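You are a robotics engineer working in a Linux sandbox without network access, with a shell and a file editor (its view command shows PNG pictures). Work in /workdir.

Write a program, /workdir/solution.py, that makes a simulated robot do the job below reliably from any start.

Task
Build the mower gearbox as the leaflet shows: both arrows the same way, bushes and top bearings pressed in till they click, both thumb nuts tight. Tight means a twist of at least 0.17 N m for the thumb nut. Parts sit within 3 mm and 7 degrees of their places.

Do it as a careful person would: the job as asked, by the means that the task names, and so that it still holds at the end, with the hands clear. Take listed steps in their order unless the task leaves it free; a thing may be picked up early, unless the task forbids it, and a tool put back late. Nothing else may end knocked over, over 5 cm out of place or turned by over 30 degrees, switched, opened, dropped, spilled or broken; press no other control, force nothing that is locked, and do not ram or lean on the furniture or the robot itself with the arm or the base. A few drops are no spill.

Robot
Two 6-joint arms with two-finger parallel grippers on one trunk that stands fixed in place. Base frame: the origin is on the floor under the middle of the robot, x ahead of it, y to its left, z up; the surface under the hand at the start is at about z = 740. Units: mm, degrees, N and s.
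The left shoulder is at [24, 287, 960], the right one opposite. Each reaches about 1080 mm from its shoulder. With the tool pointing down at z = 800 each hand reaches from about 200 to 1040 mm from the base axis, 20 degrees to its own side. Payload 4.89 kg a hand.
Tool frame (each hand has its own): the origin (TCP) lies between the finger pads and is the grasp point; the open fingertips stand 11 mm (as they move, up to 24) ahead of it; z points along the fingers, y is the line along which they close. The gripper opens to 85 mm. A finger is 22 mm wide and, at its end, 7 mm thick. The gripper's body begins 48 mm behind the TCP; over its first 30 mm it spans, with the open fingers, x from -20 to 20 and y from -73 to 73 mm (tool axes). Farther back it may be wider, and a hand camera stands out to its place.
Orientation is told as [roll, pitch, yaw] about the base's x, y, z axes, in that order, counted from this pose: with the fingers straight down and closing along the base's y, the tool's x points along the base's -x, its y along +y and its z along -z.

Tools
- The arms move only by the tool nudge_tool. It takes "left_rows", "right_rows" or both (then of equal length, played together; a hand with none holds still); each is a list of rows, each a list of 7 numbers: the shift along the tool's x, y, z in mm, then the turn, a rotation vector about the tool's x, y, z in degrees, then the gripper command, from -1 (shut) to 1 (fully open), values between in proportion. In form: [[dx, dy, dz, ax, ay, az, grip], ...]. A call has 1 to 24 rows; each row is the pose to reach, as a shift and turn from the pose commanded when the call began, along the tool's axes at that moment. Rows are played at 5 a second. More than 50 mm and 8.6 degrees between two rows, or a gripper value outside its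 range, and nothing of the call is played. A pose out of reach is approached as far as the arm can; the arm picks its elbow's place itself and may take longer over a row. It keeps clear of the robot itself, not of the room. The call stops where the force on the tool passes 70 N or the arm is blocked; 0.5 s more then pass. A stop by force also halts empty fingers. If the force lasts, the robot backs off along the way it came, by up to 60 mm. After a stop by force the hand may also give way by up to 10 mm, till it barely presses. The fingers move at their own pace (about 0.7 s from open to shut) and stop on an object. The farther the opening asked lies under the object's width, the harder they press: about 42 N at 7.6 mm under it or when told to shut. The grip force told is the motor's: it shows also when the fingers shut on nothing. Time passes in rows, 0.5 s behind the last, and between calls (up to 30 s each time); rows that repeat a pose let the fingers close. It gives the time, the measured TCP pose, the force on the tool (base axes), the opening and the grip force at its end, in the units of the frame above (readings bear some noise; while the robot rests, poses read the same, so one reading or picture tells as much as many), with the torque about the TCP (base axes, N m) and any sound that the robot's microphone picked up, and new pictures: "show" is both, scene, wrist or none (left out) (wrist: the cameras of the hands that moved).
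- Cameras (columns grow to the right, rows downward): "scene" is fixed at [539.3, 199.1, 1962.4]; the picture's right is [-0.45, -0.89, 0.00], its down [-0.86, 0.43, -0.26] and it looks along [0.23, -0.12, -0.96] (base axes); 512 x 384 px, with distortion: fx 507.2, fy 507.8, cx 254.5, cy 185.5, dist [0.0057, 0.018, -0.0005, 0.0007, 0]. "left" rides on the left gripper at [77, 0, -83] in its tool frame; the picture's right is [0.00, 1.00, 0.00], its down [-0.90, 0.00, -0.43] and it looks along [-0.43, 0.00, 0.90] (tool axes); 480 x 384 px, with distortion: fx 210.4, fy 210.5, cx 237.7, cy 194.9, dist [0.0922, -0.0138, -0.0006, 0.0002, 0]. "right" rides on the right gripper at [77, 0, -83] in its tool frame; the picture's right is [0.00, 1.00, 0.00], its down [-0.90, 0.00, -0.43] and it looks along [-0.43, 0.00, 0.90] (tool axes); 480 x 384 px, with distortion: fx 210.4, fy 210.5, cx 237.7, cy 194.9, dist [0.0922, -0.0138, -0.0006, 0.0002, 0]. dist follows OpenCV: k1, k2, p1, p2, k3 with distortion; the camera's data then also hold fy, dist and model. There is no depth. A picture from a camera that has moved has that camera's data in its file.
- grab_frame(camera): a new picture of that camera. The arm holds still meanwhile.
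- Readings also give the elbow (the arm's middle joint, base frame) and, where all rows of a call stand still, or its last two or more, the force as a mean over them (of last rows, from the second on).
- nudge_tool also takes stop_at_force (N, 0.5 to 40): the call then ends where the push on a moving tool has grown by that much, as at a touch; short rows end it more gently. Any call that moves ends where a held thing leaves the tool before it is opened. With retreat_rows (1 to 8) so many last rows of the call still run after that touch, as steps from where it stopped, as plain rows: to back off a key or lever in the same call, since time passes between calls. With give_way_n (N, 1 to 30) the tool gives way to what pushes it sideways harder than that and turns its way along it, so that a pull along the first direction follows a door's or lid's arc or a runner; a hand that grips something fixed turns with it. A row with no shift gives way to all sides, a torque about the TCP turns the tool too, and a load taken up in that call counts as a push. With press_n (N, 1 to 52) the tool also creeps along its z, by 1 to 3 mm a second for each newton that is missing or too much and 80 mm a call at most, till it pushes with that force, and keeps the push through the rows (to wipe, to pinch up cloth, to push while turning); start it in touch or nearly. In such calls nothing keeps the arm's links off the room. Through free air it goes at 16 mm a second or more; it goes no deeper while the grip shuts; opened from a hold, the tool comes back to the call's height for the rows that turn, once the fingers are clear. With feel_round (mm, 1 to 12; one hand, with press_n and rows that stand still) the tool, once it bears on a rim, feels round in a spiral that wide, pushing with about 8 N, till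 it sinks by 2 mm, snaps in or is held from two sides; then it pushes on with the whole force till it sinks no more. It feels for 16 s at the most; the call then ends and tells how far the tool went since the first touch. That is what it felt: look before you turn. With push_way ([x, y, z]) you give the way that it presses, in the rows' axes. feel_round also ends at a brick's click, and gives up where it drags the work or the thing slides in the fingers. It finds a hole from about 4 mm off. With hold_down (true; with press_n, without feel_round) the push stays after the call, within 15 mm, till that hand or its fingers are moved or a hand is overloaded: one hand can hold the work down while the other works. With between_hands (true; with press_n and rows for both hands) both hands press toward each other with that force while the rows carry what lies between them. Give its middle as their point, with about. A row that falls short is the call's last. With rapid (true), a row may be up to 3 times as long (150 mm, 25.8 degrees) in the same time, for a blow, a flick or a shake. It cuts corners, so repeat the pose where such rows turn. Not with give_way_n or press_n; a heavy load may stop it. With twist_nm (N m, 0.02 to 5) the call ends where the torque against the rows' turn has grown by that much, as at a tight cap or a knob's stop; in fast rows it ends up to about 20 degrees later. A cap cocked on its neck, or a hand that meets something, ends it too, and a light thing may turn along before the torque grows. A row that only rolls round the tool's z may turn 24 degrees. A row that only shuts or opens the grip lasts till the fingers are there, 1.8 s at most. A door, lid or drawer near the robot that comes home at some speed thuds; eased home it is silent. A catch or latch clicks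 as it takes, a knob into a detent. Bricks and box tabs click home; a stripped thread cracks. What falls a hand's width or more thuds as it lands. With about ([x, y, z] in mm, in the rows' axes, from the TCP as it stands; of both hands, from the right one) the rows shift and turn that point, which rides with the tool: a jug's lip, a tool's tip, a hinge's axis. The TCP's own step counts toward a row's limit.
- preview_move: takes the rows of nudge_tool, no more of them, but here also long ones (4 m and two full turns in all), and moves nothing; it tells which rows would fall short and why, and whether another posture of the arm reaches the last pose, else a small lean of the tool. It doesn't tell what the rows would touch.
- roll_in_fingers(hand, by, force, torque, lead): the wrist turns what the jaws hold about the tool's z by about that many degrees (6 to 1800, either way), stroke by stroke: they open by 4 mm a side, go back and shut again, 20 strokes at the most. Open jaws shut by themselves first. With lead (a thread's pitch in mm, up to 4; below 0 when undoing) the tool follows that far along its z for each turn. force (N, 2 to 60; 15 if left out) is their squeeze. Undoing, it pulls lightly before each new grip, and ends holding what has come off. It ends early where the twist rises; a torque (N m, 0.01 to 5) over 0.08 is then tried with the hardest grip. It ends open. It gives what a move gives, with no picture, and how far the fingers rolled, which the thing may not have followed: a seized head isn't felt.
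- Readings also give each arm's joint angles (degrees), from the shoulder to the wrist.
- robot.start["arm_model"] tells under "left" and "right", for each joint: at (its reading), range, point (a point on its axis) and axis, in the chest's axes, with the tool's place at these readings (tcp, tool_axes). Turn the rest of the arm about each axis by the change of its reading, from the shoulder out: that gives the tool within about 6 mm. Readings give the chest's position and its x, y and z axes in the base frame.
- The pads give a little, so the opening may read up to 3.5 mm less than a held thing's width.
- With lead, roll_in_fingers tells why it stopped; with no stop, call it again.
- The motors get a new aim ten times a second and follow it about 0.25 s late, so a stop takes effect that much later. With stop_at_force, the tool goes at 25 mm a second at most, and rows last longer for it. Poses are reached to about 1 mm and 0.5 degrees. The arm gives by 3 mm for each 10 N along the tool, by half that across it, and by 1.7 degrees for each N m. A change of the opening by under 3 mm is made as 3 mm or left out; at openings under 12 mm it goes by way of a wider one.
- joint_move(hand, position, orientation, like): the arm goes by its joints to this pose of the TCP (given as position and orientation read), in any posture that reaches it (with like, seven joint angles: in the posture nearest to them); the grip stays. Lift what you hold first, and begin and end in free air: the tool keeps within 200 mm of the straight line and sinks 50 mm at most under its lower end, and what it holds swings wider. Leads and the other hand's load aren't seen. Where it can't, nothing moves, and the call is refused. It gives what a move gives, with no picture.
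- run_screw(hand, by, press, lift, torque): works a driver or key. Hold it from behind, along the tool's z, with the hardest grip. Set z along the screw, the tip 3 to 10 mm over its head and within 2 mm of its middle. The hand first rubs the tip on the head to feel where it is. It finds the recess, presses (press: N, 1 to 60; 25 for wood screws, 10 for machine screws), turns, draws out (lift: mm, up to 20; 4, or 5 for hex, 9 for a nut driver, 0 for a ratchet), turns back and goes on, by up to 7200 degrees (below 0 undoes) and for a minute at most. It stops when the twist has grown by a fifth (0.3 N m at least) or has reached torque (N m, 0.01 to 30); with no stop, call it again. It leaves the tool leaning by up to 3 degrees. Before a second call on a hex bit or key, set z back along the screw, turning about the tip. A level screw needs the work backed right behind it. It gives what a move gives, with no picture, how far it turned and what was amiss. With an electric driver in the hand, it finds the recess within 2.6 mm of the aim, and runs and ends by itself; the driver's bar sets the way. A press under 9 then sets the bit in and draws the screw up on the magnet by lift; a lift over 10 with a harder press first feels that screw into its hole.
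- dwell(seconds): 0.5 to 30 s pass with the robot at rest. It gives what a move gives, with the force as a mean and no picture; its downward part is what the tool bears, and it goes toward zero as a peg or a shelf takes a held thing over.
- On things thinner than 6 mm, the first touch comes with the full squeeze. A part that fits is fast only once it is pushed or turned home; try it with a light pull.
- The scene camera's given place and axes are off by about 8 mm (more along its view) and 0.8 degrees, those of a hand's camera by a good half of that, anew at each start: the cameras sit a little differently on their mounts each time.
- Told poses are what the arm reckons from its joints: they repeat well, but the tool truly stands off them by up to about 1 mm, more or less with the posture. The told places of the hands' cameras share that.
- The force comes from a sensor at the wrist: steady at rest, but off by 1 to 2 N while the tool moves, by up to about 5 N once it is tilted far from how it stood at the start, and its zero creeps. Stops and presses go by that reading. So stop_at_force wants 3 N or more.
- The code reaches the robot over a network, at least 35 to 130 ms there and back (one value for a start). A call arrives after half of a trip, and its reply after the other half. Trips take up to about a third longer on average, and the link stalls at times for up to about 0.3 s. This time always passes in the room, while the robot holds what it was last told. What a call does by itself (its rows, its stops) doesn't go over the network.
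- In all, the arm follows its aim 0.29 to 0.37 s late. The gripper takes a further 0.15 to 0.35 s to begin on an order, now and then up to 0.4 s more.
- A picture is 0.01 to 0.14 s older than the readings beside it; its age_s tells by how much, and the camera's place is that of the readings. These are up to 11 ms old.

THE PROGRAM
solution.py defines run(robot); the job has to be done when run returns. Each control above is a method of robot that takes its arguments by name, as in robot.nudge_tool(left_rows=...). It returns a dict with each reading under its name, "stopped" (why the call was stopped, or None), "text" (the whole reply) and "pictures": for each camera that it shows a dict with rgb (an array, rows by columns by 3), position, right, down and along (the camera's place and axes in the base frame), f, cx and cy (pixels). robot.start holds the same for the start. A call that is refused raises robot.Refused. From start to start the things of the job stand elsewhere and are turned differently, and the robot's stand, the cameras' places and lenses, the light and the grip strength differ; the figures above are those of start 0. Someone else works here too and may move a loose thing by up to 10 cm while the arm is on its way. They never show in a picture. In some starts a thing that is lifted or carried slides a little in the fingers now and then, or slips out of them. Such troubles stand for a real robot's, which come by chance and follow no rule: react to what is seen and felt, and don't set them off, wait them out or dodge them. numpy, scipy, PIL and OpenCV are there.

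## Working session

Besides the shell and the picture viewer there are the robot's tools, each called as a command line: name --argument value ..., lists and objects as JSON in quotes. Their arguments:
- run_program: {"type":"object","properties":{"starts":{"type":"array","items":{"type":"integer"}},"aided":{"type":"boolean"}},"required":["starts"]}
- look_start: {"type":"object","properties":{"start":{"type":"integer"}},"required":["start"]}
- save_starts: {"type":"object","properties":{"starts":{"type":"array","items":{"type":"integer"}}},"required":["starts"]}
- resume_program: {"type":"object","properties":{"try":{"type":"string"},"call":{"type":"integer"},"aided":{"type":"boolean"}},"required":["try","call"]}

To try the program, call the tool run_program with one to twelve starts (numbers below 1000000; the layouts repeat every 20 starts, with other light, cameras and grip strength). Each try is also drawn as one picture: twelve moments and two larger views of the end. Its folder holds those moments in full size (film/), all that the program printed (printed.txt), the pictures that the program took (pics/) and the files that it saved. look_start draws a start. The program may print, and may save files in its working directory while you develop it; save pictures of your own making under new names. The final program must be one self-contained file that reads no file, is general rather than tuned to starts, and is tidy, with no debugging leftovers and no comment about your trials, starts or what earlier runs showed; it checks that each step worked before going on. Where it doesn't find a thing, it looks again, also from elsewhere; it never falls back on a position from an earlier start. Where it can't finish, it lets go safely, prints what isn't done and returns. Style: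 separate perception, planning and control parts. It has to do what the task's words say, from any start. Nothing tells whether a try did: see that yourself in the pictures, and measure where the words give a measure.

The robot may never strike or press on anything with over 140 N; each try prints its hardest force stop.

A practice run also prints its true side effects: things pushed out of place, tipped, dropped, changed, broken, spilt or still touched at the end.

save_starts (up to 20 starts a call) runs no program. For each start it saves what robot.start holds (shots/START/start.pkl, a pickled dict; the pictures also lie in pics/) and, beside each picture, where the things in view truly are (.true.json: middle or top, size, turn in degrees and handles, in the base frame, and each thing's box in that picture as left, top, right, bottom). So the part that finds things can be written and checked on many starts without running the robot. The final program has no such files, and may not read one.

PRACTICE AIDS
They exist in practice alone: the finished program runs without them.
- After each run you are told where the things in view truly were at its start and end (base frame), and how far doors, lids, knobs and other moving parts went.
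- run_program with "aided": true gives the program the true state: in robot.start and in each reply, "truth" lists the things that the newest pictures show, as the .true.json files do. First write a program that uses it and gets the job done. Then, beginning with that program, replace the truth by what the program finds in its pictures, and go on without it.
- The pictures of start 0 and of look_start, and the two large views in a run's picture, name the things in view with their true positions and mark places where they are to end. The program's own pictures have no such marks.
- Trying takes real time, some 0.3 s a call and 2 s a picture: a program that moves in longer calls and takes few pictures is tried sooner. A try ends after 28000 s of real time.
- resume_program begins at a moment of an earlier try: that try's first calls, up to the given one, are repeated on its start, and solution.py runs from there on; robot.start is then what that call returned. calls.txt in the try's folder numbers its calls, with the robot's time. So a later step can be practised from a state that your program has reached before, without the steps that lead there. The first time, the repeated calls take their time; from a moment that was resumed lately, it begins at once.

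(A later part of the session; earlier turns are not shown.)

```bash
cd /workdir; cut -c1-230 runs/021_start2/notes.txt | head -230
```

```text
[0 0] STEP finding the parts cpu 1
[70 97] calibrated Frame(place=array([929.02, -46.18, 739.73]), yaw=241.92542541060746) [-0.92  1.   -5.68  0.58 -0.05 -0.47]
[91 132] calibrated Frame(place=array([930.03, -46.73, 740.37]), yaw=241.8468542326664) [ 1.21 -2.89 -6.3  -0.33 -0.14  0.21]
[91 132]   body [ 947.75 -361.67  740.16] 113.2 moved [-0.01 -0.23  0.16] 1.2 0.98 278
[91 132]   body [ 947.7  -361.69  740.54] 293.22 moved [-4.54 10.87  0.54] 1.22 0.76 215
[91 132]   body [ 947.47 -361.33  740.53] 113.2 moved [-0.28  0.11  0.53] 1.2 0.99 179
[91 132]   body [ 947.39 -360.88  741.11] 293.19 moved [-4.86 11.68  1.11] 1.19 0.68 150
[91 132]   noted 44 missing [] cover Frame(place=array([ 947.75, -361.67,  740.16]), yaw=113.2022771782045) rack Frame(place=array([924.75, 190.79, 740.  ]), yaw=83.70315041800022) leaflet (array([1079., -232.,  740.]), array([106
[91 132] STEP bringing the base within reach cpu 119
[94 136]   locate top bearing [783.21  74.45 740.37] moved [ 0.72 -1.37  0.  ] 1.0 89
[98 146]   picked right top bearing yaw 176 tilt 0 w 24.3 [-0.1 -0.1 -0.1]
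[101 152]   lowered 0.2 end -1.5 yaw 167 F [0.2 0.2 0.2] w 24.3
[103 156]   set down [753.    78.   740.37]
[106 160]   locate dowel [794.46 -22.52 740.37] moved [ 0.79 -0.29  0.  ] 0.62 25
[110 170]   picked right dowel yaw 169 tilt 0 w 11.6 [ 0.8  0.3 -0.3]
[113 176]   lowered -0.1 end -1.5 yaw 164 F [0.5 0.2 0.4] w 11.6
[115 179]   set down [729.    18.   740.37]
[118 186]   body [930.13 -47.18 740.31] 241.79 moved [ 0.1  -0.45 -0.06] -0.06 0.96 222
[125 206]   slid right [-150.  -20.    0.] along 48.0 tilt 0 Frame(place=array([779.69, -67.1 , 740.37]), yaw=241.78771103136663)
[127 208]   body [787.11 -62.54 740.25] 238.44 moved [ 7.42  4.56 -0.13] -3.34 0.95 207
[127 208] STEP putting in a bush cpu 122
[131 219]   locate bush [806.44 263.17 739.73] moved [1.14 1.19 0.  ] 0.58 32
[135 228]   picked left bush yaw -2 tilt 0 w 22.0 [ 0.  -0.2 -0.5]
[137 231]    truth in hand bronze bush [-1.03 -0.16  0.47] tilt 0
[137 231]   body [785.89 -61.87 740.09] 238.49 moved [-1.23  0.67  0.36] 0.04 0.77 163
[140 238]   lowered 11.4 end 7.999999999999999 yaw 418 F [ 2.6 -2.6 -1. ] w 22.0
[142 242] STEP pressing in a bush cpu 123
[147 252]   bears 1.08 F [ 0.3 -0.2  1. ] w 13.7
[148 255]    !! left nudge_tool [763.1, -98.7, 788.0] [-3.2, 1.7, 17.7] 24.9 ['snap']  heard: snap
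[148 255]   pressed True 24.18 F [-3.2  1.7 17.7] w 24.9
[149 256]    !! left nudge_tool [764.0, -99.3, 790.3] [0.1, -1.0, 1.7] 13.1 [] stopped in row 1 (left hand): the held thing left the tool; the commanded pose is now the measured one stopped in row 1 (left hand): the held thing lef
[152 261] STEP putting in a bush cpu 123
[155 266]   locate bush [793.24 400.73 739.73] moved [-0.    0.06  0.  ] 0.65 36
[159 275]   picked left bush yaw 54 tilt 0 w 21.3 [ 0.  -1.4 -0.4]
[161 279]    truth in hand bronze bush [-1.04  0.13 -0.24] tilt 0
[161 279]   body [785.49 -61.97 740.11] 238.31 moved [-0.4  -0.09  0.38] -0.18 0.82 221
[164 286]   lowered 17.6 end 7.999999999999999 yaw 418 F [ 0.1 -0.4  0.1] w 21.3
[165 293]    !! left nudge_tool [786.2, -62.7, 784.0] [-2.0, -0.4, 1.0] 21.3 [] stopped in row 2 (left hand): it sank and bears again, or is held from two sides; the commanded pose is now the measured one stopped in row 2 (left ha
[167 295]   lowered 9.3 end 7.999999999999999 yaw 418 F [-0.1 -0.3  0.2] w 21.3
[169 298] STEP pressing in a bush cpu 124
[174 308]   bears 1.18 F [-0.2 -0.4  1.8] w 13.1
[175 310]    !! left nudge_tool [785.9, -62.5, 789.9] [-4.9, 2.9, 22.2] 13.7 ['snap']  heard: snap
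[175 310]   pressed True 25.78 F [-4.9  2.9 22.2] w 13.7
[178 316] STEP putting in a bush cpu 124
[181 321]   locate bush [767.63 326.9  739.73] moved [0.53 0.6  0.  ] 0.62 34
[185 330]   picked left bush yaw 63 tilt 0 w 20.7 [ 0.4 -0.7 -1. ]
[187 334]    truth in hand bronze bush [-0.03  0.34  0.47] tilt 0
[187 334]   body [785.43 -61.85 740.19] 238.29 moved [-0.06  0.11  0.45] -0.03 0.68 180
[189 341]   lowered 9.3 end 7.999999999999999 yaw 238 F [-0.6 -0.4  2.2] w 20.7
[191 344] STEP pressing in a bush cpu 125
[196 354]   bears 1.09 F [ 0.3 -0.7  0.9] w 14.1
[197 357]    !! left nudge_tool [809.0, -25.8, 790.1] [-1.3, -0.3, 20.4] 14.8 ['snap']  heard: snap
[197 357]   pressed True 26.0 F [-1.3 -0.3 20.4] w 14.8
[200 362] STEP putting in a dowel cpu 125
[203 366]   locate dowel [636.74 117.06 739.73] moved [-0.22 -0.55  0.  ] 0.6 24
[207 376]   picked left dowel yaw -121 tilt 0 w 12.0 [-0.3 -0.8 -0.7]
[209 380]    truth in hand hollow dowel [-0.55  0.66  0.47] tilt 0
[209 380]   body [785.03 -61.83 739.59] 238.3 moved [-0.4   0.02 -0.14] 0.01 0.71 240
[212 388]   lowered 62.4 end 5.8 yaw 418 F [ 2.6 -0.2 -1.3] w 12.0
[213 400]    !! left nudge_tool [739.5, -134.9, 784.4] [0.1, -1.1, 0.7] 12.0 [] stopped in row 2 (left hand): it sank and bears again, or is held from two sides; the commanded pose is now the measured one stopped in row 2 (left ha
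[214 402]   lowered 6.8 end 5.8 yaw 418 F [-0.3 -0.8  2.7] w 12.0
[216 405] STEP putting in a dowel cpu 126
[219 409]   locate dowel [728.04  18.04 739.73] moved [-0.96  0.04  0.  ] 0.52 21
[223 419]   picked left dowel yaw 54 tilt 0 w 12.0 [ 0.3 -1.1 -1. ]
[225 422]    truth in hand hollow dowel [ 0.3  -0.39  0.37] tilt 0
[225 422]   body [783.85 -61.91 740.01] 237.89 moved [-1.18 -0.08  0.28] -0.41 0.8 132
[228 433]   lowered 6.7 end 5.8 yaw 418 F [0.1 0.  2.4] w 12.0
[230 436] STEP putting in a long shaft cpu 127
[232 440]   locate long shaft [929.3  230.78 745.73] moved [0.17 0.23 0.  ] 0.6 24
[236 450]   picked left long shaft yaw 86 tilt 0 w 10.1 [ 0.4 -0.4 -1.1]
[238 453]    truth in hand bronze bush [ -8.62  -0.48 -73.94] tilt 0
[238 453]   body [784.21 -61.86 740.19] 237.89 moved [0.36 0.05 0.46] 0.0 0.63 211
[240 460]   lowered 7.2 end 5.8 yaw 418 F [ 0.3 -0.4  3. ] w 10.1
[242 463] STEP putting in a short shaft cpu 128
[245 467]   locate short shaft [919.44 151.57 745.73] moved [-0.92  0.54  0.  ] 0.5 20
[249 477]   picked left short shaft yaw 81 tilt 0 w 10.1 [ 0.2 -0.4 -0.8]
[251 480]    truth in hand short shaft [-0.73  0.13 -0.13] tilt 0
[251 480]   body [783.48 -62.15 740.09] 237.91 moved [-0.73 -0.29  0.35] 0.02 0.64 209
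[253 487]   lowered 7.0 end 5.8 yaw 448 F [-0.3  0.6  2.7] w 10.1
[255 490] STEP putting in a short shaft cpu 129
[258 494]   locate short shaft [924.67 191.11 745.73] moved [-0.08  0.33  0.  ] 0.7 28
[262 504]   picked left short shaft yaw 84 tilt 0 w 10.1 [-0.8 -0.2 -0.6]
[264 507]    truth in hand short shaft [-0.81 -0.6   0.47] tilt 0
[264 507]   body [783.73 -62.31 740.44] 237.97 moved [ 0.25 -0.16  0.7 ] 0.06 0.68 179
[266 514]   lowered 6.7 end 5.8 yaw 448 F [0.5 0.  2.4] w 10.1
[268 517] STEP putting in a spacer cpu 130
[271 522]   locate spacer [905.32 284.64 739.73] moved [ 1.27 -0.48  0.  ] 0.98 47
[275 531]   picked left spacer yaw 90 tilt 0 w 17.3 [-0.1 -0.3  0. ]
[277 534]    truth in hand gear spacer [-1.01 -0.16 -0.24] tilt 0
[277 534]   body [786.14 -58.34 740.2 ] 237.89 moved [2.41 3.96 0.46] -0.08 0.38 134
[277 534]   body [786.14 -58.34 740.2 ] 237.89 moved [2.41 3.96 0.46] -0.08 0.38 134
[277 534] PRINT putting in a spacer: the base is not where it was
[279 541]   lowered 0.1 end -1.5 yaw 120 F [-0.7 -0.5  2.9] w 17.3
[281 544]   set down [741.    30.   739.73]
[284 551]   body [790.42 -52.   739.92] 58.03 moved [ 2.42  0.8  -0.08] -1.97 0.43 180
[284 551]   body [784.14 -62.11 739.78] 238.04 moved [ 2.14  1.09 -0.22] -1.96 0.64 268
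[287 560]   locate spacer [740.66  30.26 739.73] moved [-0.34  0.26  0.  ] 1.0 48
[291 569]   picked left spacer yaw 115 tilt 0 w 17.7 [ 0.1 -0.6 -0.2]
[293 574]    truth in hand gear spacer [-0.43 -0.3   0.06] tilt 0
[293 574]   body [784.5  -61.81 740.16] 237.96 moved [0.35 0.3  0.42] -0.08 0.65 178
[297 586]   lowered 26.2 end 24.8 yaw 238 F [ 0.  -2.   0.4] w 17.7
[299 590] STEP putting in a large gear cpu 133
[302 595]   locate large gear [688.32 237.21 739.73] moved [0.08 0.83 0.  ] 0.71 73
[306 604]   picked left large gear yaw -124 tilt 0 w 22.4 [-0.1 -0.3 -2.1]
[308 608]    truth in hand large gear [-0.56 -0.34  0.27] tilt 0
[308 608]   body [784.04 -61.82 740.19] 237.96 moved [-0.45 -0.02  0.46] 0.0 0.59 153
[310 616]   lowered 26.2 end 24.8 yaw 418 F [ 0.  -0.1  1.6] w 22.4
[312 620] STEP putting in a double gear cpu 134
[315 624]   locate double gear [1044.98  271.12  739.73] moved [0.16 0.93 0.  ] 0.77 79
[319 633]   picked left double gear yaw 134 tilt -28 w 22.0 [ 0.3 -0.9 -3.2]
[322 640]   lowered 1.3 end -1.5 yaw 142 F [ 0.7 -1.4 -2.4] w 21.7
[324 643]   set down [897.   318.   739.73]
[326 645]   locate double gear [896.69 317.74 739.73] moved [-0.31 -0.26  0.  ] 0.81 83
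[330 655]   picked left double gear yaw 137 tilt 0 w 21.3 [ 0.1 -0.3 -2.6]
[332 660]    truth in hand double gear [-0.54 -0.35 -0.13] tilt 1
[332 660]   body [784.13 -61.73 740.15] 237.96 moved [0.09 0.1  0.42] 0.0 0.74 172
[335 670]   lowered 26.3 end 24.8 yaw 238 F [0.4 0.1 2.4] w 21.3
[337 673] STEP putting in a small gear cpu 135
[340 677]   locate small gear [800.79 183.84 739.73] moved [-0.16  0.02  0.  ] 0.53 29
[344 686]   picked left small gear yaw -128 tilt 0 w 22.0 [-0.3 -0.2 -1.2]
[346 690]    truth in hand small gear [-0.27 -0.59 -0.23] tilt 1
[346 690]   body [784.18 -61.73 740.4 ] 237.94 moved [ 0.05 -0.    0.67] -0.02 0.8 132
[349 700]   lowered 38.5 end 36.8 yaw 238 F [-0.3  0.   2.3] w 22.0
[351 704] STEP checking the large gear cpu 136
[356 714]   bears -0.22 F [-0.4  0.   1.3] w 13.1
[357 717]    !! left nudge_tool [808.1, -25.7, 813.1] [-0.8, 0.3, 2.6] 16.3 [] stopped in row 6 (left hand): the force on the tool passed its limit at 70 N (the readings are from after the stop); the commanded pose is now the mea 
[357 717]   pressed False 49.01 F [-0.8  0.3  2.6] w 16.3
[360 722] STEP checking the double gear cpu 136
[364 731]   bears 0.08 F [ 0.2 -0.6  0.8] w 13.1
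[365 734]   pressed False 57.87 F [-8.8  3.6 42.8] w 12.7
[368 740]    !! left nudge_tool [784.4, -61.5, 832.6] [0.1, -0.3, 0.2] 30.8 [] stopped in row 3 (left hand): the held thing left the tool; the commanded pose is now the measured one stops so far: 1, the hardest at 70 N | stopped i
[369 741] STEP checking the small gear cpu 136
[373 750]   bears -0.01 F [ 0.3 -0.3  0.7] w 14.1
[374 752]   pressed False 57.37 F [-6.5  2.8 42.4] w 12.7
[377 758]    !! left nudge_tool [761.7, -98.5, 831.9] [-0.5, -0.6, -0.2] 28.9 [] stopped in row 3 (left hand): the held thing left the tool; the commanded pose is now the measured one stops so far: 1, the hardest at 70 N | stopped
[378 759] STEP putting on the cover cpu 136
[382 769]   body [785.82 -62.37 740.75] 237.89 moved [ 1.64 -0.64  0.37] -0.04 0.86 153
[384 774]   body [ 947.15 -361.55  740.31] 113.18 moved [-0.59  0.12 -0.07] -0.02 0.97 221
[388 785]   picked right None yaw 113 tilt 0 w 42.0 [-0.4 -0.1 -5. ]
[392 800]   lowered 18.8 end 16.0 yaw 238 F [-0.3 -0.6 -2.9] w 42.0
[394 803] STEP putting in a thumb nut cpu 136
[397 808]   locate thumb nut [ 770.96 -369.41  740.37] moved [ 1.92 -1.33  0.  ] 0.5 29
[401 817]   picked right thumb nut yaw -127 tilt 0 w 22.8 [-0.1 -0.2 -1.4]
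[402 819]    !! right nudge_tool [770.2, -365.8, 917.1] [-0.5, 0.1, -0.5] 0.0 [] stopped in row 5 (right hand): the held thing left the tool; the commanded pose is now the measured one stops so far: 1, the hardest at 70 N | stoppe
[403 821] PRINT putting in a thumb nut: a part has slipped out of the fingers
[406 825]   locate thumb nut [ 757.52 -242.44  740.37] moved [ 0.4  -1.12  0.  ] 0.48 28
[410 835]   picked right thumb nut yaw -131 tilt 0 w 23.9 [-0.1  0.1 -1.4]
[412 837]    truth in hand long shaft [ -84.53   -0.73 -101.58] tilt 0
[412 837]   body [786.29 -61.91 740.88] 237.93 moved [0.47 0.46 0.51] 0.04 0.83 143
[415 844]   lowered 86.6 end 80.2 yaw 238 F [-0.7  0.  -0.7] w 23.9
[416 850]    !! right nudge_tool [739.4, -136.6, 850.0] [-0.4, 0.3, -0.2] 23.9 [] stopped in row 2 (right hand): it sank and bears again, or is held from two sides; the commanded pose is now the measured one stops so far: 1, the h
[417 852]   lowered 81.6 end 80.2 yaw 238 F [-0.5 -0.2  2.3] w 23.9
[418 914]    !! right roll_in_fingers [739.2, -136.2, 847.4] [-0.1, -0.2, -0.4] 35.5 []  stops so far: 1, the hardest at 70 N | fingers rolled: 920.0 | strokes: 6
[419 978]    !! right roll_in_fingers [739.8, -136.1, 844.9] [-0.3, 0.3, -0.7] 35.5 []  stops so far: 1, the hardest at 70 N | fingers rolled: 900.0 | strokes: 6
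[420 1015]    !! right roll_in_fingers [739.8, -136.3, 844.4] [-0.2, 0.2, -0.7] 35.9 [] the twist at the wrist rose to the torque asked for stops so far: 1, the hardest at 70 N | fingers rolled: 310.0 | strokes: 4 | stopped: the t
[422 1018] STEP putting in a thumb nut cpu 138
[425 1022]   locate thumb nut [ 787.18 -387.2   740.37] moved [-0.31 -0.37  0.  ] 0.52 30
[429 1032]   picked right thumb nut yaw -83 tilt 0 w 22.8 [-0.7  0.2 -1.1]
[431 1035]    truth in hand long shaft [  27.09    0.26 -101.07] tilt 0
[431 1035]   body [786.47 -62.02 740.91] 238.0 moved [ 0.18 -0.11  0.54] 0.07 0.73 266
[434 1042]   lowered 86.8 end 80.2 yaw 238 F [-0.7  0.1 -0.1] w 22.8
[435 1047]    !! right nudge_tool [836.6, 19.5, 850.3] [0.0, 0.5, 1.0] 22.8 [] stopped in row 2 (right hand): it sank and bears again, or is held from two sides; the commanded pose is now the measured one stops so far: 1, the hard
[436 1048]   lowered 81.6 end 80.2 yaw 238 F [0.  0.4 2.5] w 22.8
[437 1110]    !! right roll_in_fingers [837.3, 20.6, 847.4] [-0.4, 0.2, -0.4] 34.8 []  stops so far: 1, the hardest at 70 N | fingers rolled: 910.0 | strokes: 6
[438 1173]    !! right roll_in_fingers [837.1, 20.7, 844.8] [0.0, 0.1, -0.2] 34.8 []  stops so far: 1, the hardest at 70 N | fingers rolled: 900.0 | strokes: 6
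[439 1209]    !! right roll_in_fingers [836.4, 19.9, 844.0] [-0.5, 0.5, -0.4] 34.8 [] the twist at the wrist rose to the torque asked for stops so far: 1, the hardest at 70 N | fingers rolled: 305.0 | strokes: 4 | stopped: the twi
[441 1212] STEP putting in a top bearing cpu 139
[444 1218]   locate top bearing [ 848.48 -221.18  740.37] moved [0.31 0.06 0.  ] 0.99 88
[448 1227]   picked right top bearing yaw -70 tilt 0 w 23.9 [-0.5  0.4 -0.2]
[450 1230]    truth in hand long shaft [-57.3   -0.43 -97.97] tilt 0
[450 1230]   body [786.55 -62.1  740.8 ] 237.98 moved [ 0.08 -0.08  0.42] -0.03 0.78 194
[453 1239]   lowered 73.2 end 66.0 yaw 238 F [-0.7  0.2  0.6] w 23.9
[454 1247]    !! right nudge_tool [763.5, -98.2, 841.5] [-1.2, -0.4, 1.0] 23.9 [] stopped in row 2 (right hand): it sank and bears again, or is held from two sides; the commanded pose is now the measured one stops so far: 1, the h
[456 1250]   lowered 68.4 end 66.0 yaw 238 F [-1.1  0.2  0.2] w 23.9
[458 1253] STEP pressing in a top bearing cpu 141
[463 1263]   bears 1.85 F [-0.8  0.1  0.1] w 14.1
[465 1268]    !! right nudge_tool [764.4, -98.5, 847.4] [-7.0, -3.7, 31.2] 10.8 ['snap']  heard: snap | stops so far: 1, the hardest at 70 N
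[465 1268]   pressed True 82.66 F [-7.  -3.7 31.2] w 10.8
[468 1273] STEP putting in a top bearing cpu 141
[471 1280]   locate top bearing [752.79  78.04 740.37] moved [-0.21  0.04  0.  ] 1.0 89
[475 1290]   picked right top bearing yaw 102 tilt 0 w 23.9 [-0.6  0.  -0.5]
[477 1295]    truth in hand top bearing [ 0.34 -0.87  1.73] tilt 0
[477 1295]   body [786.24 -62.29 740.79] 237.98 moved [-0.31 -0.19  0.42] 0.01 0.78 282
[479 1303]   lowered 66.1 end 66.0 yaw 238 F [-0.6 -0.2  0. ] w 23.6
[481 1306] STEP pressing in a top bearing cpu 143
[486 1316]   bears 1.95 F [-0.7  0.1  0.7] w 14.1
[487 1318]    !! right nudge_tool [786.2, -62.0, 847.3] [-6.1, -2.3, 22.2] 14.4 ['snap']  heard: snap | stops so far: 1, the hardest at 70 N
[487 1318]   pressed True 82.55 F [-6.1 -2.3 22.2] w 14.4
[490 1323] STEP putting in a top bearing cpu 143
[493 1330]   locate top bearing [704.57 -36.48 740.37] moved [ 1.05 -0.51  0.  ] 1.0 89
[497 1339]   picked right top bearing yaw 156 tilt 0 w 24.9 [-0.4 -0.2 -0.5]
[499 1345]    truth in hand top bearing [-51.52  -0.51 -75.67] tilt 0
[499 1345]   body [786.4  -62.02 741.2 ] 237.95 moved [0.16 0.27 0.82] -0.04 0.82 366
[502 1353]   lowered 68.3 end 66.0 yaw 238 F [-0.4 -0.4  0.3] w 23.9
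[504 1357] STEP pressing in a top bearing cpu 144
[509 1366]   bears 1.95 F [-0.5 -0.4  1. ] w 14.1
[511 1371]    !! right nudge_tool [810.2, -26.1, 846.5] [-5.0, -4.5, 29.0] 13.7 ['snap']  heard: snap | stops so far: 1, the hardest at 70 N
[511 1371]   pressed True 81.75 F [-5.  -4.5 29. ] w 13.7
[514 1377]    !! right nudge_tool [809.7, -25.5, 864.9] [-0.4, -0.1, -0.7] 32.9 [] stopped in row 3 (right hand): the held thing left the tool; the commanded pose is now the measured one stops so far: 1, the hardest at 70 N | stop
[515 1378] STEP putting in a pulley cpu 144
[518 1383]   locate pulley [ 739.15 -460.15  740.37] moved [ 0.54 -0.11  0.  ] 0.91 94
[522 1393]   picked right pulley yaw -120 tilt 0 w 20.7 [-0.5 -0.3 -0.9]
[524 1396]    truth in hand belt pulley [ 1.07 -0.41 -0.67] tilt 0
[524 1396]   body [786.89 -62.   740.98] 237.87 moved [0.49 0.02 0.61] -0.07 0.86 318
[527 1404]   lowered 83.1 end 80.8 yaw 238 F [-0.4 -0.2  0.4] w 20.7
[529 1408] PRINT The gearbox is built.
[530 1412] PRINT clock 1411.5 cpu 145
```

```bash
cd /workdir && ls -la . src dev runs | head -100 && wc -l src/*.py && free -m && nproc
```

```text
.:
total 140
drwxr-xr-x 10 agent agent  4096 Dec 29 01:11 .
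drwxr-xr-x 22 root  root   4096 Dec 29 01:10 ..
drwxr-xr-x  2 agent agent  4096 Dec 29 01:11 __pycache__
drwxr-xr-x  2 agent agent  4096 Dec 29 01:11 dev
drwxr-xr-x  2 agent agent  4096 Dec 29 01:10 pics
drwxr-xr-x 43 agent agent  4096 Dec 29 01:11 runs
drwxr-xr-x 22 agent agent  4096 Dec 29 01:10 shots
-rw-r--r--  1 agent agent 96870 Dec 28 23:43 solution.py
drwxr-xr-x  2 agent agent  4096 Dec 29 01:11 src
drwxr-xr-x  3 agent agent  4096 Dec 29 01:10 start0
drwxr-xr-x  3 agent agent  4096 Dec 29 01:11 tmp

dev:
total 128
drwxr-xr-x  2 agent agent 4096 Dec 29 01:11 .
drwxr-xr-x 10 agent agent 4096 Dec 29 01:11 ..
-rwxr-xr-x  1 agent agent  182 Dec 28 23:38 b.sh
-rw-r--r--  1 agent agent 1621 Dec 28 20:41 ba1.py
-rw-r--r--  1 agent agent 1964 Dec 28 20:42 ba2.py
-rw-r--r--  1 agent agent 6356 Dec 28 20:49 c1.py
-rw-r--r--  1 agent agent 1741 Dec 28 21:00 c2.py
-rw-r--r--  1 agent agent 1631 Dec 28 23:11 c3.py
-rw-r--r--  1 agent agent 2418 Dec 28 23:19 f1.py
-rw-r--r--  1 agent agent 1636 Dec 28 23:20 f2.py
-rw-r--r--  1 agent agent 1509 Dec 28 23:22 f3.py
-rw-r--r--  1 agent agent 1413 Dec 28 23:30 f4.py
-rw-r--r--  1 agent agent  658 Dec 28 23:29 f5.py
-rw-r--r--  1 agent agent 5288 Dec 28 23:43 log.py
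-rw-r--r--  1 agent agent 1097 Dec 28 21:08 m1.py
-rw-r--r--  1 agent agent 2355 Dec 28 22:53 m2.py
-rw-r--r--  1 agent agent 4209 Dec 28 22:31 mlib.py
-rw-r--r--  1 agent agent 4111 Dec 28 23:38 mock.py
-rw-r--r--  1 agent agent 1997 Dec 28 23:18 per.py
-rw-r--r--  1 agent agent 1788 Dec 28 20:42 reach.py
-rw-r--r--  1 agent agent  597 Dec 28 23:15 t1.py
-rw-r--r--  1 agent agent  468 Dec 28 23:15 t2.py
-rw-r--r--  1 agent agent  626 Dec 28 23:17 t3.py
-rw-r--r--  1 agent agent 2469 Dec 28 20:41 vw.py
-rw-r--r--  1 agent agent 1465 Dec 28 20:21 x1.py
-rw-r--r--  1 agent agent 2790 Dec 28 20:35 x2.py
-rw-r--r--  1 agent agent 1329 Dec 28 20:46 x3.py
-rw-r--r--  1 agent agent 2850 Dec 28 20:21 xlib.py

runs:
total 172
drwxr-xr-x 43 agent agent 4096 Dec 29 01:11 .
drwxr-xr-x 10 agent agent 4096 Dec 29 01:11 ..
drwxr-xr-x  3 agent agent 4096 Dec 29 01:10 002_start4
drwxr-xr-x  2 agent agent 4096 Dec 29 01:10 003_start0
drwxr-xr-x  2 agent agent 4096 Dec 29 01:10 004_start0
drwxr-xr-x  2 agent agent 4096 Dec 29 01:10 005_start0
drwxr-xr-x  2 agent agent 4096 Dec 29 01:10 006_start0
drwxr-xr-x  2 agent agent 4096 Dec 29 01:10 006_start10
drwxr-xr-x  2 agent agent 4096 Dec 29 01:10 006_start2
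drwxr-xr-x  2 agent agent 4096 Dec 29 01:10 006_start4
drwxr-xr-x  2 agent agent 4096 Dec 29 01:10 007_start0
drwxr-xr-x  2 agent agent 4096 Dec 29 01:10 008_start0
drwxr-xr-x  2 agent agent 4096 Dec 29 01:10 009_start0
drwxr-xr-x  2 agent agent 4096 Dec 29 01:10 010_start0
drwxr-xr-x  2 agent agent 4096 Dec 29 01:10 011_start0
drwxr-xr-x  2 agent agent 4096 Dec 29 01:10 012_start0
drwxr-xr-x  2 agent agent 4096 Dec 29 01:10 013_start0
drwxr-xr-x  2 agent agent 4096 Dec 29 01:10 014_start0
drwxr-xr-x  2 agent agent 4096 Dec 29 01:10 015_start0
drwxr-xr-x  2 agent agent 4096 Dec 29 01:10 016_start0
drwxr-xr-x  2 agent agent 4096 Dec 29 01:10 017_start0
drwxr-xr-x  2 agent agent 4096 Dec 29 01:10 018_start0
drwxr-xr-x  2 agent agent 4096 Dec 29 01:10 019_start0
drwxr-xr-x  2 agent agent 4096 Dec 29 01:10 020_start21
drwxr-xr-x  2 agent agent 4096 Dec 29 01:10 020_start22
drwxr-xr-x  2 agent agent 4096 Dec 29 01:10 020_start23
drwxr-xr-x  2 agent agent 4096 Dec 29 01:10 020_start24
drwxr-xr-x  2 agent agent 4096 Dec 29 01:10 020_start25
drwxr-xr-x  2 agent agent 4096 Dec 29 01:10 020_start26
drwxr-xr-x  2 agent agent 4096 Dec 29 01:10 020_start29
drwxr-xr-x  2 agent agent 4096 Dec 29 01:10 020_start30
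drwxr-xr-x  2 agent agent 4096 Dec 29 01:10 020_start32
drwxr-xr-x  2 agent agent 4096 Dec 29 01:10 020_start33
drwxr-xr-x  2 agent agent 4096 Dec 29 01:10 020_start36
drwxr-xr-x  2 agent agent 4096 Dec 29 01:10 020_start39
drwxr-xr-x  2 agent agent 4096 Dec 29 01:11 021_start0
drwxr-xr-x  2 agent agent 4096 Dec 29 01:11 021_start1
drwxr-xr-x  2 agent agent 4096 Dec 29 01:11 021_start2
drwxr-xr-x  2 agent agent 4096 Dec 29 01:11 021_start3
drwxr-xr-x  2 agent agent 4096 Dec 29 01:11 021_start4
drwxr-xr-x  2 agent agent 4096 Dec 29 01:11 021_start5
drwxr-xr-x  2 agent agent 4096 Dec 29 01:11 021_start6
drwxr-xr-x  2 agent agent 4096 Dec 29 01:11 021_start7

src:
total 116
drwxr-xr-x  2 agent agent  4096 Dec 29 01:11 .
drwxr-xr-x 10 agent agent  4096 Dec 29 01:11 ..
-rw-r--r--  1 agent agent  1689 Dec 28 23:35 00_head.py
-rw-r--r--  1 agent agent  4223 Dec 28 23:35 05_kit.py
-rw-r--r--  1 agent agent 12167 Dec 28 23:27 10_view.py
-rw-r--r--  1 agent agent 10059 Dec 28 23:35 12_base.py
   62 src/00_head.py
   79 src/05_kit.py
  254 src/10_view.py
  201 src/12_base.py
  192 src/14_parts.py
   66 src/20_reach.py
  171 src/22_scene.py
  210 src/24_plans.py
  110 src/30_arm.py
  183 src/32_crew.py
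  350 src/40_job.py
 1878 total
               total        used        free      shared  buff/cache   available
Mem:            3984         286        3774          13          96        3698
Swap:              0           0           0
2
```

```bash
cd /workdir && cat src/00_head.py src/05_kit.py src/10_view.py
```

```text
"""Builds the mower gearbox of the leaflet with two arms.

The file has five parts: the kit's measures, perception, planning, control and the job itself.
Lengths are in mm, angles in degrees and forces in N, all in the robot's base frame.
"""
import itertools
import re
from dataclasses import dataclass, field, replace
from functools import cached_property

import cv2
import numpy as np
from scipy.ndimage import gaussian_filter1d, maximum_filter
from scipy.optimize import least_squares, linear_sum_assignment
from scipy.spatial import cKDTree
from scipy.spatial.transform import Rotation

UP = np.array([0.0, 0.0, 1.0])
TOOL_DOWN = np.diag([-1.0, 1.0, -1.0])


def wrap(angle):
    return (angle + 180.0) % 360.0 - 180.0


def turn_about(axis, angle):
    return Rotation.from_rotvec(np.multiply.outer(angle, axis), degrees=True).as_matrix()


def heading(yaw):
    return np.array([np.cos(np.radians(yaw)), np.sin(np.radians(yaw)), 0.0])


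def apart(a, b):
    """The level distance between two points."""
    return float(np.hypot(a[0] - b[0], a[1] - b[1]))


@dataclass(frozen=True)
class Pose:
    """A tool pose whose fingers close along a level line.

    At yaw 0 the camera is on the robot's side. A tilt below 0 lifts the camera.
    """
    position: np.ndarray
    yaw: float = 0.0
    tilt: float = 0.0

    @cached_property
    def axes(self):
        return turn_about(UP, self.yaw) @ turn_about([0, -1, 0], self.tilt) @ TOOL_DOWN

    def moved(self, shift):
        return replace(self, position=self.position + shift)

    def raised(self, height):
        return self.moved(height * UP)

    def at_height(self, z):
        return self.raised(z - self.position[2])


# ----------------------------------------------------------------------------------------------
# The kit. The base's and the cover's own frames lie under their middle hole, x along the arrow.
# ----------------------------------------------------------------------------------------------

BENCH_Z, BENCH_FRONT = 740.0, 595.0
HOLES = (43.125, 0.0, -43.125)
STUDS = (86.25, -98.25)
BODY_MIDDLE = -6.0
FLANGE_TOP, DECK_TOP, STUD_TOP = 7.0, 18.0, 87.0
COVER_SHOULDER, COVER_TOP = 44.0, 56.0
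BASE_HALF, COVER_HALF, RACK_HALF = (122.0, 50.0), (106.0, 40.0), (67.0, 29.0)
RACK_FLOOR, RACK_TOP, RACK_PITCH = 6.0, 28.0, 40.0


@dataclass(frozen=True, eq=False)
class Kind:
    """A kind of round part. Heights count from its foot as it stands on the bench."""
    name: str
    count: int
    metal: str
    height: float
    radius: float
    bore: float
    mouth: float          # how far under the top the bore's edge lies
    grip_width: float
    grip_height: float    # where the fingertips end when they hold it
    faces: tuple          # circles on its level faces: height, radius
    rims: tuple           # visible circular edges: height, radius
    walls: tuple          # smooth cylinders: bottom, top, radius
    cores: tuple = ()     # other cylinders that hide what is behind them


BUSH = Kind('bush', 3, 'bronze', 18, 11, 5.4, 1.2, 22, 10.5, ((18, 8.2),),
            ((17.5, 11), (10, 11), (0.5, 7.5)), ((10, 17.5, 11), (0.5, 10, 7.5)))
DOWEL = Kind('dowel', 2, 'steel', 22, 6, 3.9, 0, 12, 13, (),
             ((21.1, 5.9), (0.7, 5.9)), ((0.7, 21.1, 5.9),))
SPACER = Kind('spacer', 1, 'steel', 12, 9, 5.2, 0.5, 18, 4, ((12, 7.1),),
              ((12, 8.95), (0.8, 8.95)), ((0.8, 12, 8.95),))
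LARGE_GEAR = Kind('large gear', 1, 'steel', 23, 30, 5.3, 0.5, 22, 13, ((23, 8.2), (9.7, 20)),
                  ((22.2, 11.2), (9.7, 24.5)), ((9.7, 22.2, 11.2),), ((0, 9.7, 24.5),))
DOUBLE_GEAR = Kind('double gear', 1, 'brass', 32, 30, 5.35, 0.5, 22, 23.5, ((32, 8.2), (21.6, 20)),
                   ((31.2, 11.2), (21.6, 24.6)), ((21.6, 31.2, 11.2),), ((12, 21.6, 24.6), (0, 12, 11)))
SMALL_GEAR = Kind('small gear', 1, 'steel', 20, 17, 5.4, 0.4, 22, 11.5, ((20, 8.2),),
                  ((19.3, 11.1),), ((10, 19.3, 11.1),), ((0, 10, 11),))
NUT = Kind('thumb nut', 2, 'brass', 14, 12, 4.4, 1.0, 24, 4, ((14, 8.2),),
           ((13.2, 11.9), (0.7, 11.9)), ((0.7, 13.2, 11.9),))
BEARING = Kind('top bearing', 3, 'steel', 16, 12.5, 5.5, 0, 25, 8.5, ((16, 7.4),),
               ((16, 9.3), (14.5, 12.5), (8, 12.5), (0.5, 9)), ((8, 14.5, 12.5), (0.5, 8, 9)))
PULLEY = Kind('pulley', 1, 'steel', 23, 25, 5.2, 0, 22, 15.5, ((23, 8.2), (14, 20)),
              ((23, 11), (14, 11), (14, 25), (2, 25)), ((14, 23, 11),), ((12.5, 14, 25),))
SHORT_SHAFT = Kind('short shaft', 2, 'steel', 74, 5, 0, 0, 10, 56, ((74, 2),),
                   ((74, 3.9), (72.9, 5)), ((25, 72.9, 5),))
LONG_SHAFT = Kind('long shaft', 1, 'steel', 94, 5, 0, 0, 10, 76, ((94, 2),),
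                  ((94, 3.9), (92.9, 5)), ((25, 92.9, 5),))
RINGS = (BUSH, DOWEL, SPACER, LARGE_GEAR, DOUBLE_GEAR, SMALL_GEAR, NUT, BEARING, PULLEY)


@dataclass(frozen=True, eq=False)
class Seat:
    """Where a part belongs, along the base. Heights are those of its foot over the bench."""
    kind: Kind
    along: float
    height: float
    entries: tuple        # where it meets a hole or a pin on its way down
    teeth: float = 0.0    # where its teeth meet those of its neighbour
    snaps: bool = False


BUSH_SEATS = [Seat(BUSH, along, 8, (DECK_TOP,), snaps=True) for along in HOLES]
DOWEL_SEATS = [Seat(DOWEL, along, 7, (STUD_TOP, DECK_TOP)) for along in STUDS]
SHAFT_SEATS = [Seat(kind, along, 7, (26,)) for kind, along in zip((LONG_SHAFT, SHORT_SHAFT, SHORT_SHAFT), HOLES)]
GEAR_SEATS = [Seat(SPACER, HOLES[0], 26, (101,)), Seat(LARGE_GEAR, HOLES[2], 26, (81,)),
              Seat(DOUBLE_GEAR, HOLES[1], 26, (81,), teeth=35.7), Seat(SMALL_GEAR, HOLES[0], 38, (101,), teeth=47.7)]
NUT_SEATS = [Seat(NUT, along, 74, (STUD_TOP,)) for along in STUDS]
BEARING_SEATS = [Seat(BEARING, along, 66, (top, 74), snaps=True) for along, top in zip(HOLES, (101, 81, 81))]
PULLEY_SEAT = Seat(PULLEY, HOLES[0], 82, (101,))
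THREAD_START, THREAD_PITCH = 81.4, 1.25


# ----------------------------------------------------------------------------------------------
# Perception: pictures and outlines
# ----------------------------------------------------------------------------------------------

def fingertip_lead(opening):
    """How far the fingertips stand ahead of the TCP."""
    return float(np.interp(opening, [0, 12, 21, 32, 42.5, 53, 64, 75, 85], [24.1, 24.4, 24.3, 23.7, 22.5, 20.7, 18.1, 14.9, 11.0]))


def hand_boxes(opening):
    """The hand as boxes (x, y and z spans in the tool frame); the last three lie behind the camera."""
    tip, gap = fingertip_lead(opening), opening / 2
    finger = [((-11, 11), (gap, gap + 7.5), (tip - 7, tip)),
              ((-11, 11), (gap, gap + 13.5), (tip - 38, tip - 7)),
              ((-19, 19), (gap, gap + 32), (tip - 56, tip - 38)),
              ((-20, 20), (14, max(gap + 32, 66)), (-90, tip - 56))]
    mirrored = [(x, (-y[1], -y[0]), z) for x, y, z in finger]
    return finger + mirrored + [((-20, 20), (-26, 26), (-100, -48)), ((60, 98), (-14, 14), (-118, -76)),
                                ((-58, -28), (-20, 20), (-118, -78)), ((-40, 40), (-40, 40), (-200, -98))]


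class Camera:
    """A hand camera with what has been learnt about it: its true mount and its colour cast."""

    def __init__(self):
        self.error = np.zeros(6)
        self.wood = np.zeros(2)
        self.told_mounts = []

    def told_mount(self):
        places, axes = zip(*self.told_mounts)
        return np.mean(places, 0), Rotation.from_matrix(np.array(axes)).mean().as_matrix()


class View:
    """One picture of a hand camera, with the pose of the tool that carried it."""

    def __init__(self, picture, camera, tool_place, tool_axes, opening):
        self.camera, self.opening = camera, opening
        self.rgb = np.asarray(picture['rgb'])
        self.told_place = np.array(picture['position'], float)
        self.told_axes = Rotation.from_matrix(np.array([picture['right'], picture['down'], picture['along']]).T).as_matrix()
        self.focus = np.array([picture['f'], picture.get('fy', picture['f'])])
        self.centre = np.array([picture['cx'], picture['cy']])
        self.lens = np.array(picture.get('dist', np.zeros(5)), float)
        camera.told_mounts.append((tool_axes.T @ (self.told_place - tool_place), tool_axes.T @ self.told_axes))
        place, axes = camera.told_mount()
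        self.tool_axes = self.told_axes @ axes.T
        self.tool_place = self.told_place - self.tool_axes @ place
        self.mount(camera.error)

    def mount(self, error):
        """Sets the camera off its told pose by a shift and a turn in its own axes."""
        self.eye = self.told_place + self.told_axes @ error[:3]
        self.axes = self.told_axes @ Rotation.from_rotvec(error[3:], degrees=True).as_matrix()
        self.cache = {}

    def cached(self, key, make):
        if key not in self.cache:
            self.cache[key] = make()
        return self.cache[key]

    def project(self, points):
        local = (points - self.eye) @ self.axes
        depth = np.maximum(local[..., 2], 1.0)
        x, y = np.clip(local[..., 0] / depth, -1.6, 1.6), np.clip(local[..., 1] / depth, -1.6, 1.6)
        k1, k2, p1, p2, k3 = self.lens
        r = x * x + y * y
        gain = 1 + r * (k1 + r * (k2 + r * k3))
        bent = np.stack([x * gain + 2 * p1 * x * y + p2 * (r + 2 * x * x), y * gain + p1 * (r + 2 * y * y) + 2 * p2 * x * y], -1)
        return bent * self.focus + self.centre

    def on_level(self, pixels, z):
        """Where the rays through these pixels meet the level z."""
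        matrix = np.array([[self.focus[0], 0, self.centre[0]], [0, self.focus[1], self.centre[1]], [0, 0, 1]])
        flat = cv2.undistortPoints(np.asarray(pixels, float).reshape(-1, 1, 2), matrix, self.lens)[:, 0]
        rays = np.c_[flat, np.ones(len(flat))] @ self.axes.T
        return self.eye + rays * ((z - self.eye[2]) / np.minimum(rays[:, 2], -1e-3))[:, None]

    @staticmethod
    def sample(image, pixels, method=cv2.INTER_LINEAR):
        flat = pixels.reshape(-1, 2).astype(np.float32)
        rows = -(-len(flat) // 4096)
        grid = np.resize(flat, (rows, min(len(flat), 4096), 2)) if len(flat) else np.zeros((1, 1, 2), np.float32)
        values = cv2.remap(image, grid, None, method).reshape(-1, *image.shape[2:])
        return values[:len(flat)].reshape(*pixels.shape[:-1], *image.shape[2:])

    @property
    def tones(self):
        """The picture on a scale where equal steps are about equally visible."""
        return self.cached('tones', lambda: np.log(self.rgb.astype(np.float32) + 25))

    @property
    def hues(self):
        """Per pixel, how much redder and how much bluer than the bench's wood it is."""
        def make():
            red, green, blue = np.log(cv2.GaussianBlur(self.rgb.astype(np.float32), (0, 0), 0.7) + 6).transpose(2, 0, 1)
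            return np.dstack([red - green, blue - green])
        return self.cached('hues', make) - self.camera.wood.astype(np.float32)

    @property
    def clear(self):
        """1 where the picture shows neither the hand nor its own border."""
        def make():
            mask = np.zeros(self.rgb.shape[:2], np.uint8)
            mask[5:-3, 3:-3] = 1
            for box in hand_boxes(self.opening)[:-3]:
                corners = np.array(list(itertools.product(*box))) @ self.tool_axes.T + self.tool_place
                hull = cv2.convexHull(np.round(self.project(corners)).astype(np.int32))
                cv2.fillConvexPoly(mask, hull, 0)
            return cv2.erode(mask, np.ones((3, 3), np.uint8)).astype(np.float32)
        return self.cached('clear', make)

    def sees(self, points):
        return self.sample(self.clear, self.project(points)) > 0.9

    def edges(self, blur):
        return self.cached(('edges', blur), lambda: edge_field(self.tones, blur) * self.clear[..., None])


def edge_field(tones, blur):
    """Per pixel, the way towards the brighter side and the doubled angle across any edge of colour."""
    smooth = cv2.GaussianBlur(tones, (0, 0), blur)
    gx, gy = (cv2.Scharr(smooth, -1, *order) / 32 for order in ((1, 0), (0, 1)))
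    faint = (0.03 / np.hypot(blur, 0.7)) ** 2
    xx, xy, yy = (gx * gx).mean(2), (gx * gy).mean(2), (gy * gy).mean(2)
    gx, gy = gx.mean(2), gy.mean(2)
    size, energy = np.sqrt(gx * gx + gy * gy + faint), xx + yy + faint
    return np.dstack([gx / size, gy / size, (xx - yy) / energy, 2 * xy / energy]).astype(np.float32)


@dataclass
class Outline:
    """Points on a thing's edges with their tangents.

    Sign 1 means that the tangent's right side is the brighter one, -1 the darker one, 0 either.
    """
    points: np.ndarray
    tangents: np.ndarray
    signs: np.ndarray

    @staticmethod
    def circle(centre, radius, sign=0, count=28):
        angles = (np.arange(count) + 0.5) * 2 * np.pi / count
        out = np.c_[np.cos(angles), np.sin(angles), 0 * angles]
        return Outline(np.array(centre) + radius * out, np.cross(UP, out), np.full(count, sign))

    @staticmethod
    def line(start, end, sign=0, spacing=4.0):
        start, way = np.array(start, float), np.subtract(end, start)
        count = max(1, round(np.linalg.norm(way) / spacing))
        steps = (np.arange(count)[:, None] + 0.5) / count
        return Outline(start + steps * way, np.tile(way / np.linalg.norm(way), (count, 1)), np.full(count, sign))

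    @staticmethod
    def polygon(corners, z, sign=0, spacing=4.0):
        return Outline.join([Outline.line((*a, z), (*b, z), sign, spacing) for a, b in zip(corners, corners[1:] + corners[:1])])

    @staticmethod
    def join(outlines):
        return Outline(*(np.concatenate([getattr(o, name) for o in outlines]) for name in ('points', 'tangents', 'signs')))

    def only(self, chosen):
        return Outline(self.points[chosen], self.tangents[chosen], self.signs[chosen])

    def placed(self, place, axes=np.eye(3)):
        return Outline(self.points @ axes.T + place, self.tangents @ axes.T, self.signs)

    def in_picture(self, view):
        """The outline's pixels, and their unit normals towards the tangents' right side."""
        pixels = view.project(self.points)
        along = view.project(self.points + 0.1 * self.tangents) - pixels
        return pixels, np.c_[-along[:, 1], along[:, 0]] / np.maximum(np.linalg.norm(along, axis=1, keepdims=True), 1e-9)


def match(view, outline, shifts, blur):
    """For each shift of the outline, the sum of its points' agreement with the picture's edges (each up to 1)."""
    _, normals = outline.in_picture(view)
    nx, ny = normals.T
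    either = outline.signs == 0
    weights = np.c_[nx * outline.signs, ny * outline.signs, (nx * nx - ny * ny) * either, 2 * nx * ny * either]
    pixels = view.project(outline.points + np.asarray(shifts)[:, None])
    return np.einsum('spk,pk->s', view.sample(view.edges(blur), pixels), weights)


def level_grid(half, step):
    """Level shifts that fill a square."""
    line = np.arange(-round(half / step), round(half / step) + 1) * step
    return np.array([(x, y, 0.0) for x in line for y in line])


def trace(view, outline, reach):
    """Finds the picture's edges next to an outline: their pixels, their normals and which were found."""
    pixels, normals = outline.in_picture(view)
    steps = np.arange(-reach - 1.75, reach + 1.8, 0.25)
    profile = view.sample(view.cached('float', lambda: view.rgb.astype(np.float32)),
                          pixels[:, None] + steps[:, None] * normals[:, None], cv2.INTER_CUBIC)
    slope = 4 * gaussian_filter1d(profile, 2.0, axis=1, order=1, mode='nearest')[:, 6:-6]
    signs = outline.signs[:, None]
    strength = np.where(signs == 0, np.sqrt((slope ** 2).mean(2)), slope.mean(2) * signs)
    peaks = (strength[:, 1:-1] >= strength[:, :-2]) & (strength[:, 1:-1] >= strength[:, 2:])
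    best = (peaks * strength[:, 1:-1] * np.exp(-0.5 * (steps[7:-7] / reach) ** 2)).argmax(1)
    rows = np.arange(len(best))
    before, top, after = (strength[rows, best + k] for k in range(3))
    offset = steps[7:-7][best] + 0.125 * (before - after) / np.minimum(before - 2 * top + after, -1e-6)
    found = peaks[rows, best] & (top > 3.5) & (view.sample(view.clear, pixels) > 0.9)
    return pixels + np.where(found, offset, 0)[:, None] * normals, normals, found


@dataclass
class Fit:
    values: np.ndarray
    share: float
    count: int
    doubt: np.ndarray


def fit_outline(views, outline_for, pose_of, start, slack, reaches=(2.0, 1.25)):
    """Moves an outline onto the edges of pictures.

    outline_for(view, values) gives the thing's visible outline in its own frame, pose_of(values) its place
    and axes, and slack how far each value may be off its start. The fit tells which share of the outline lies on edges.
    """
    start = values = np.array(start, float)
    for reach in reaches:
        traced, visible = [], 0
        for view in views:
            outline = outline_for(view, values)
            placed = outline.placed(*pose_of(values))
            pixels, normals, found = trace(view, placed, reach)
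            traced.append((view, outline.points[found], pixels[found], normals[found]))
            visible += view.sees(placed.points).sum()

        def misses(trial):
            place, axes = pose_of(trial)
            off = [((view.project(points @ axes.T + place) - pixels) * normals).sum(1) for view, points, pixels, normals in traced]
            return np.concatenate(off + [0.3 * (trial - start) / slack])

        result = least_squares(misses, values, loss=soft_loss(len(start)), f_scale=0.3 * reach, x_scale='jac', max_nfev=15)
        values = result.x
    hits = int((np.abs(result.fun[:-len(start)]) < 0.6).sum())
    doubt = 0.3 * np.sqrt(np.diag(np.linalg.pinv(result.jac.T @ result.jac)))
    return Fit(values, hits / max(visible, 1), hits, doubt)


def soft_loss(plain):
    """A loss that shrugs off stray edges, but is a plain square for the last terms."""
    def loss(squares):
        rho = np.array([np.log1p(squares), 1 / (1 + squares), np.zeros_like(squares)])
        rho[0, -plain:], rho[1, -plain:] = squares[-plain:], 1
        return rho
    return loss
```

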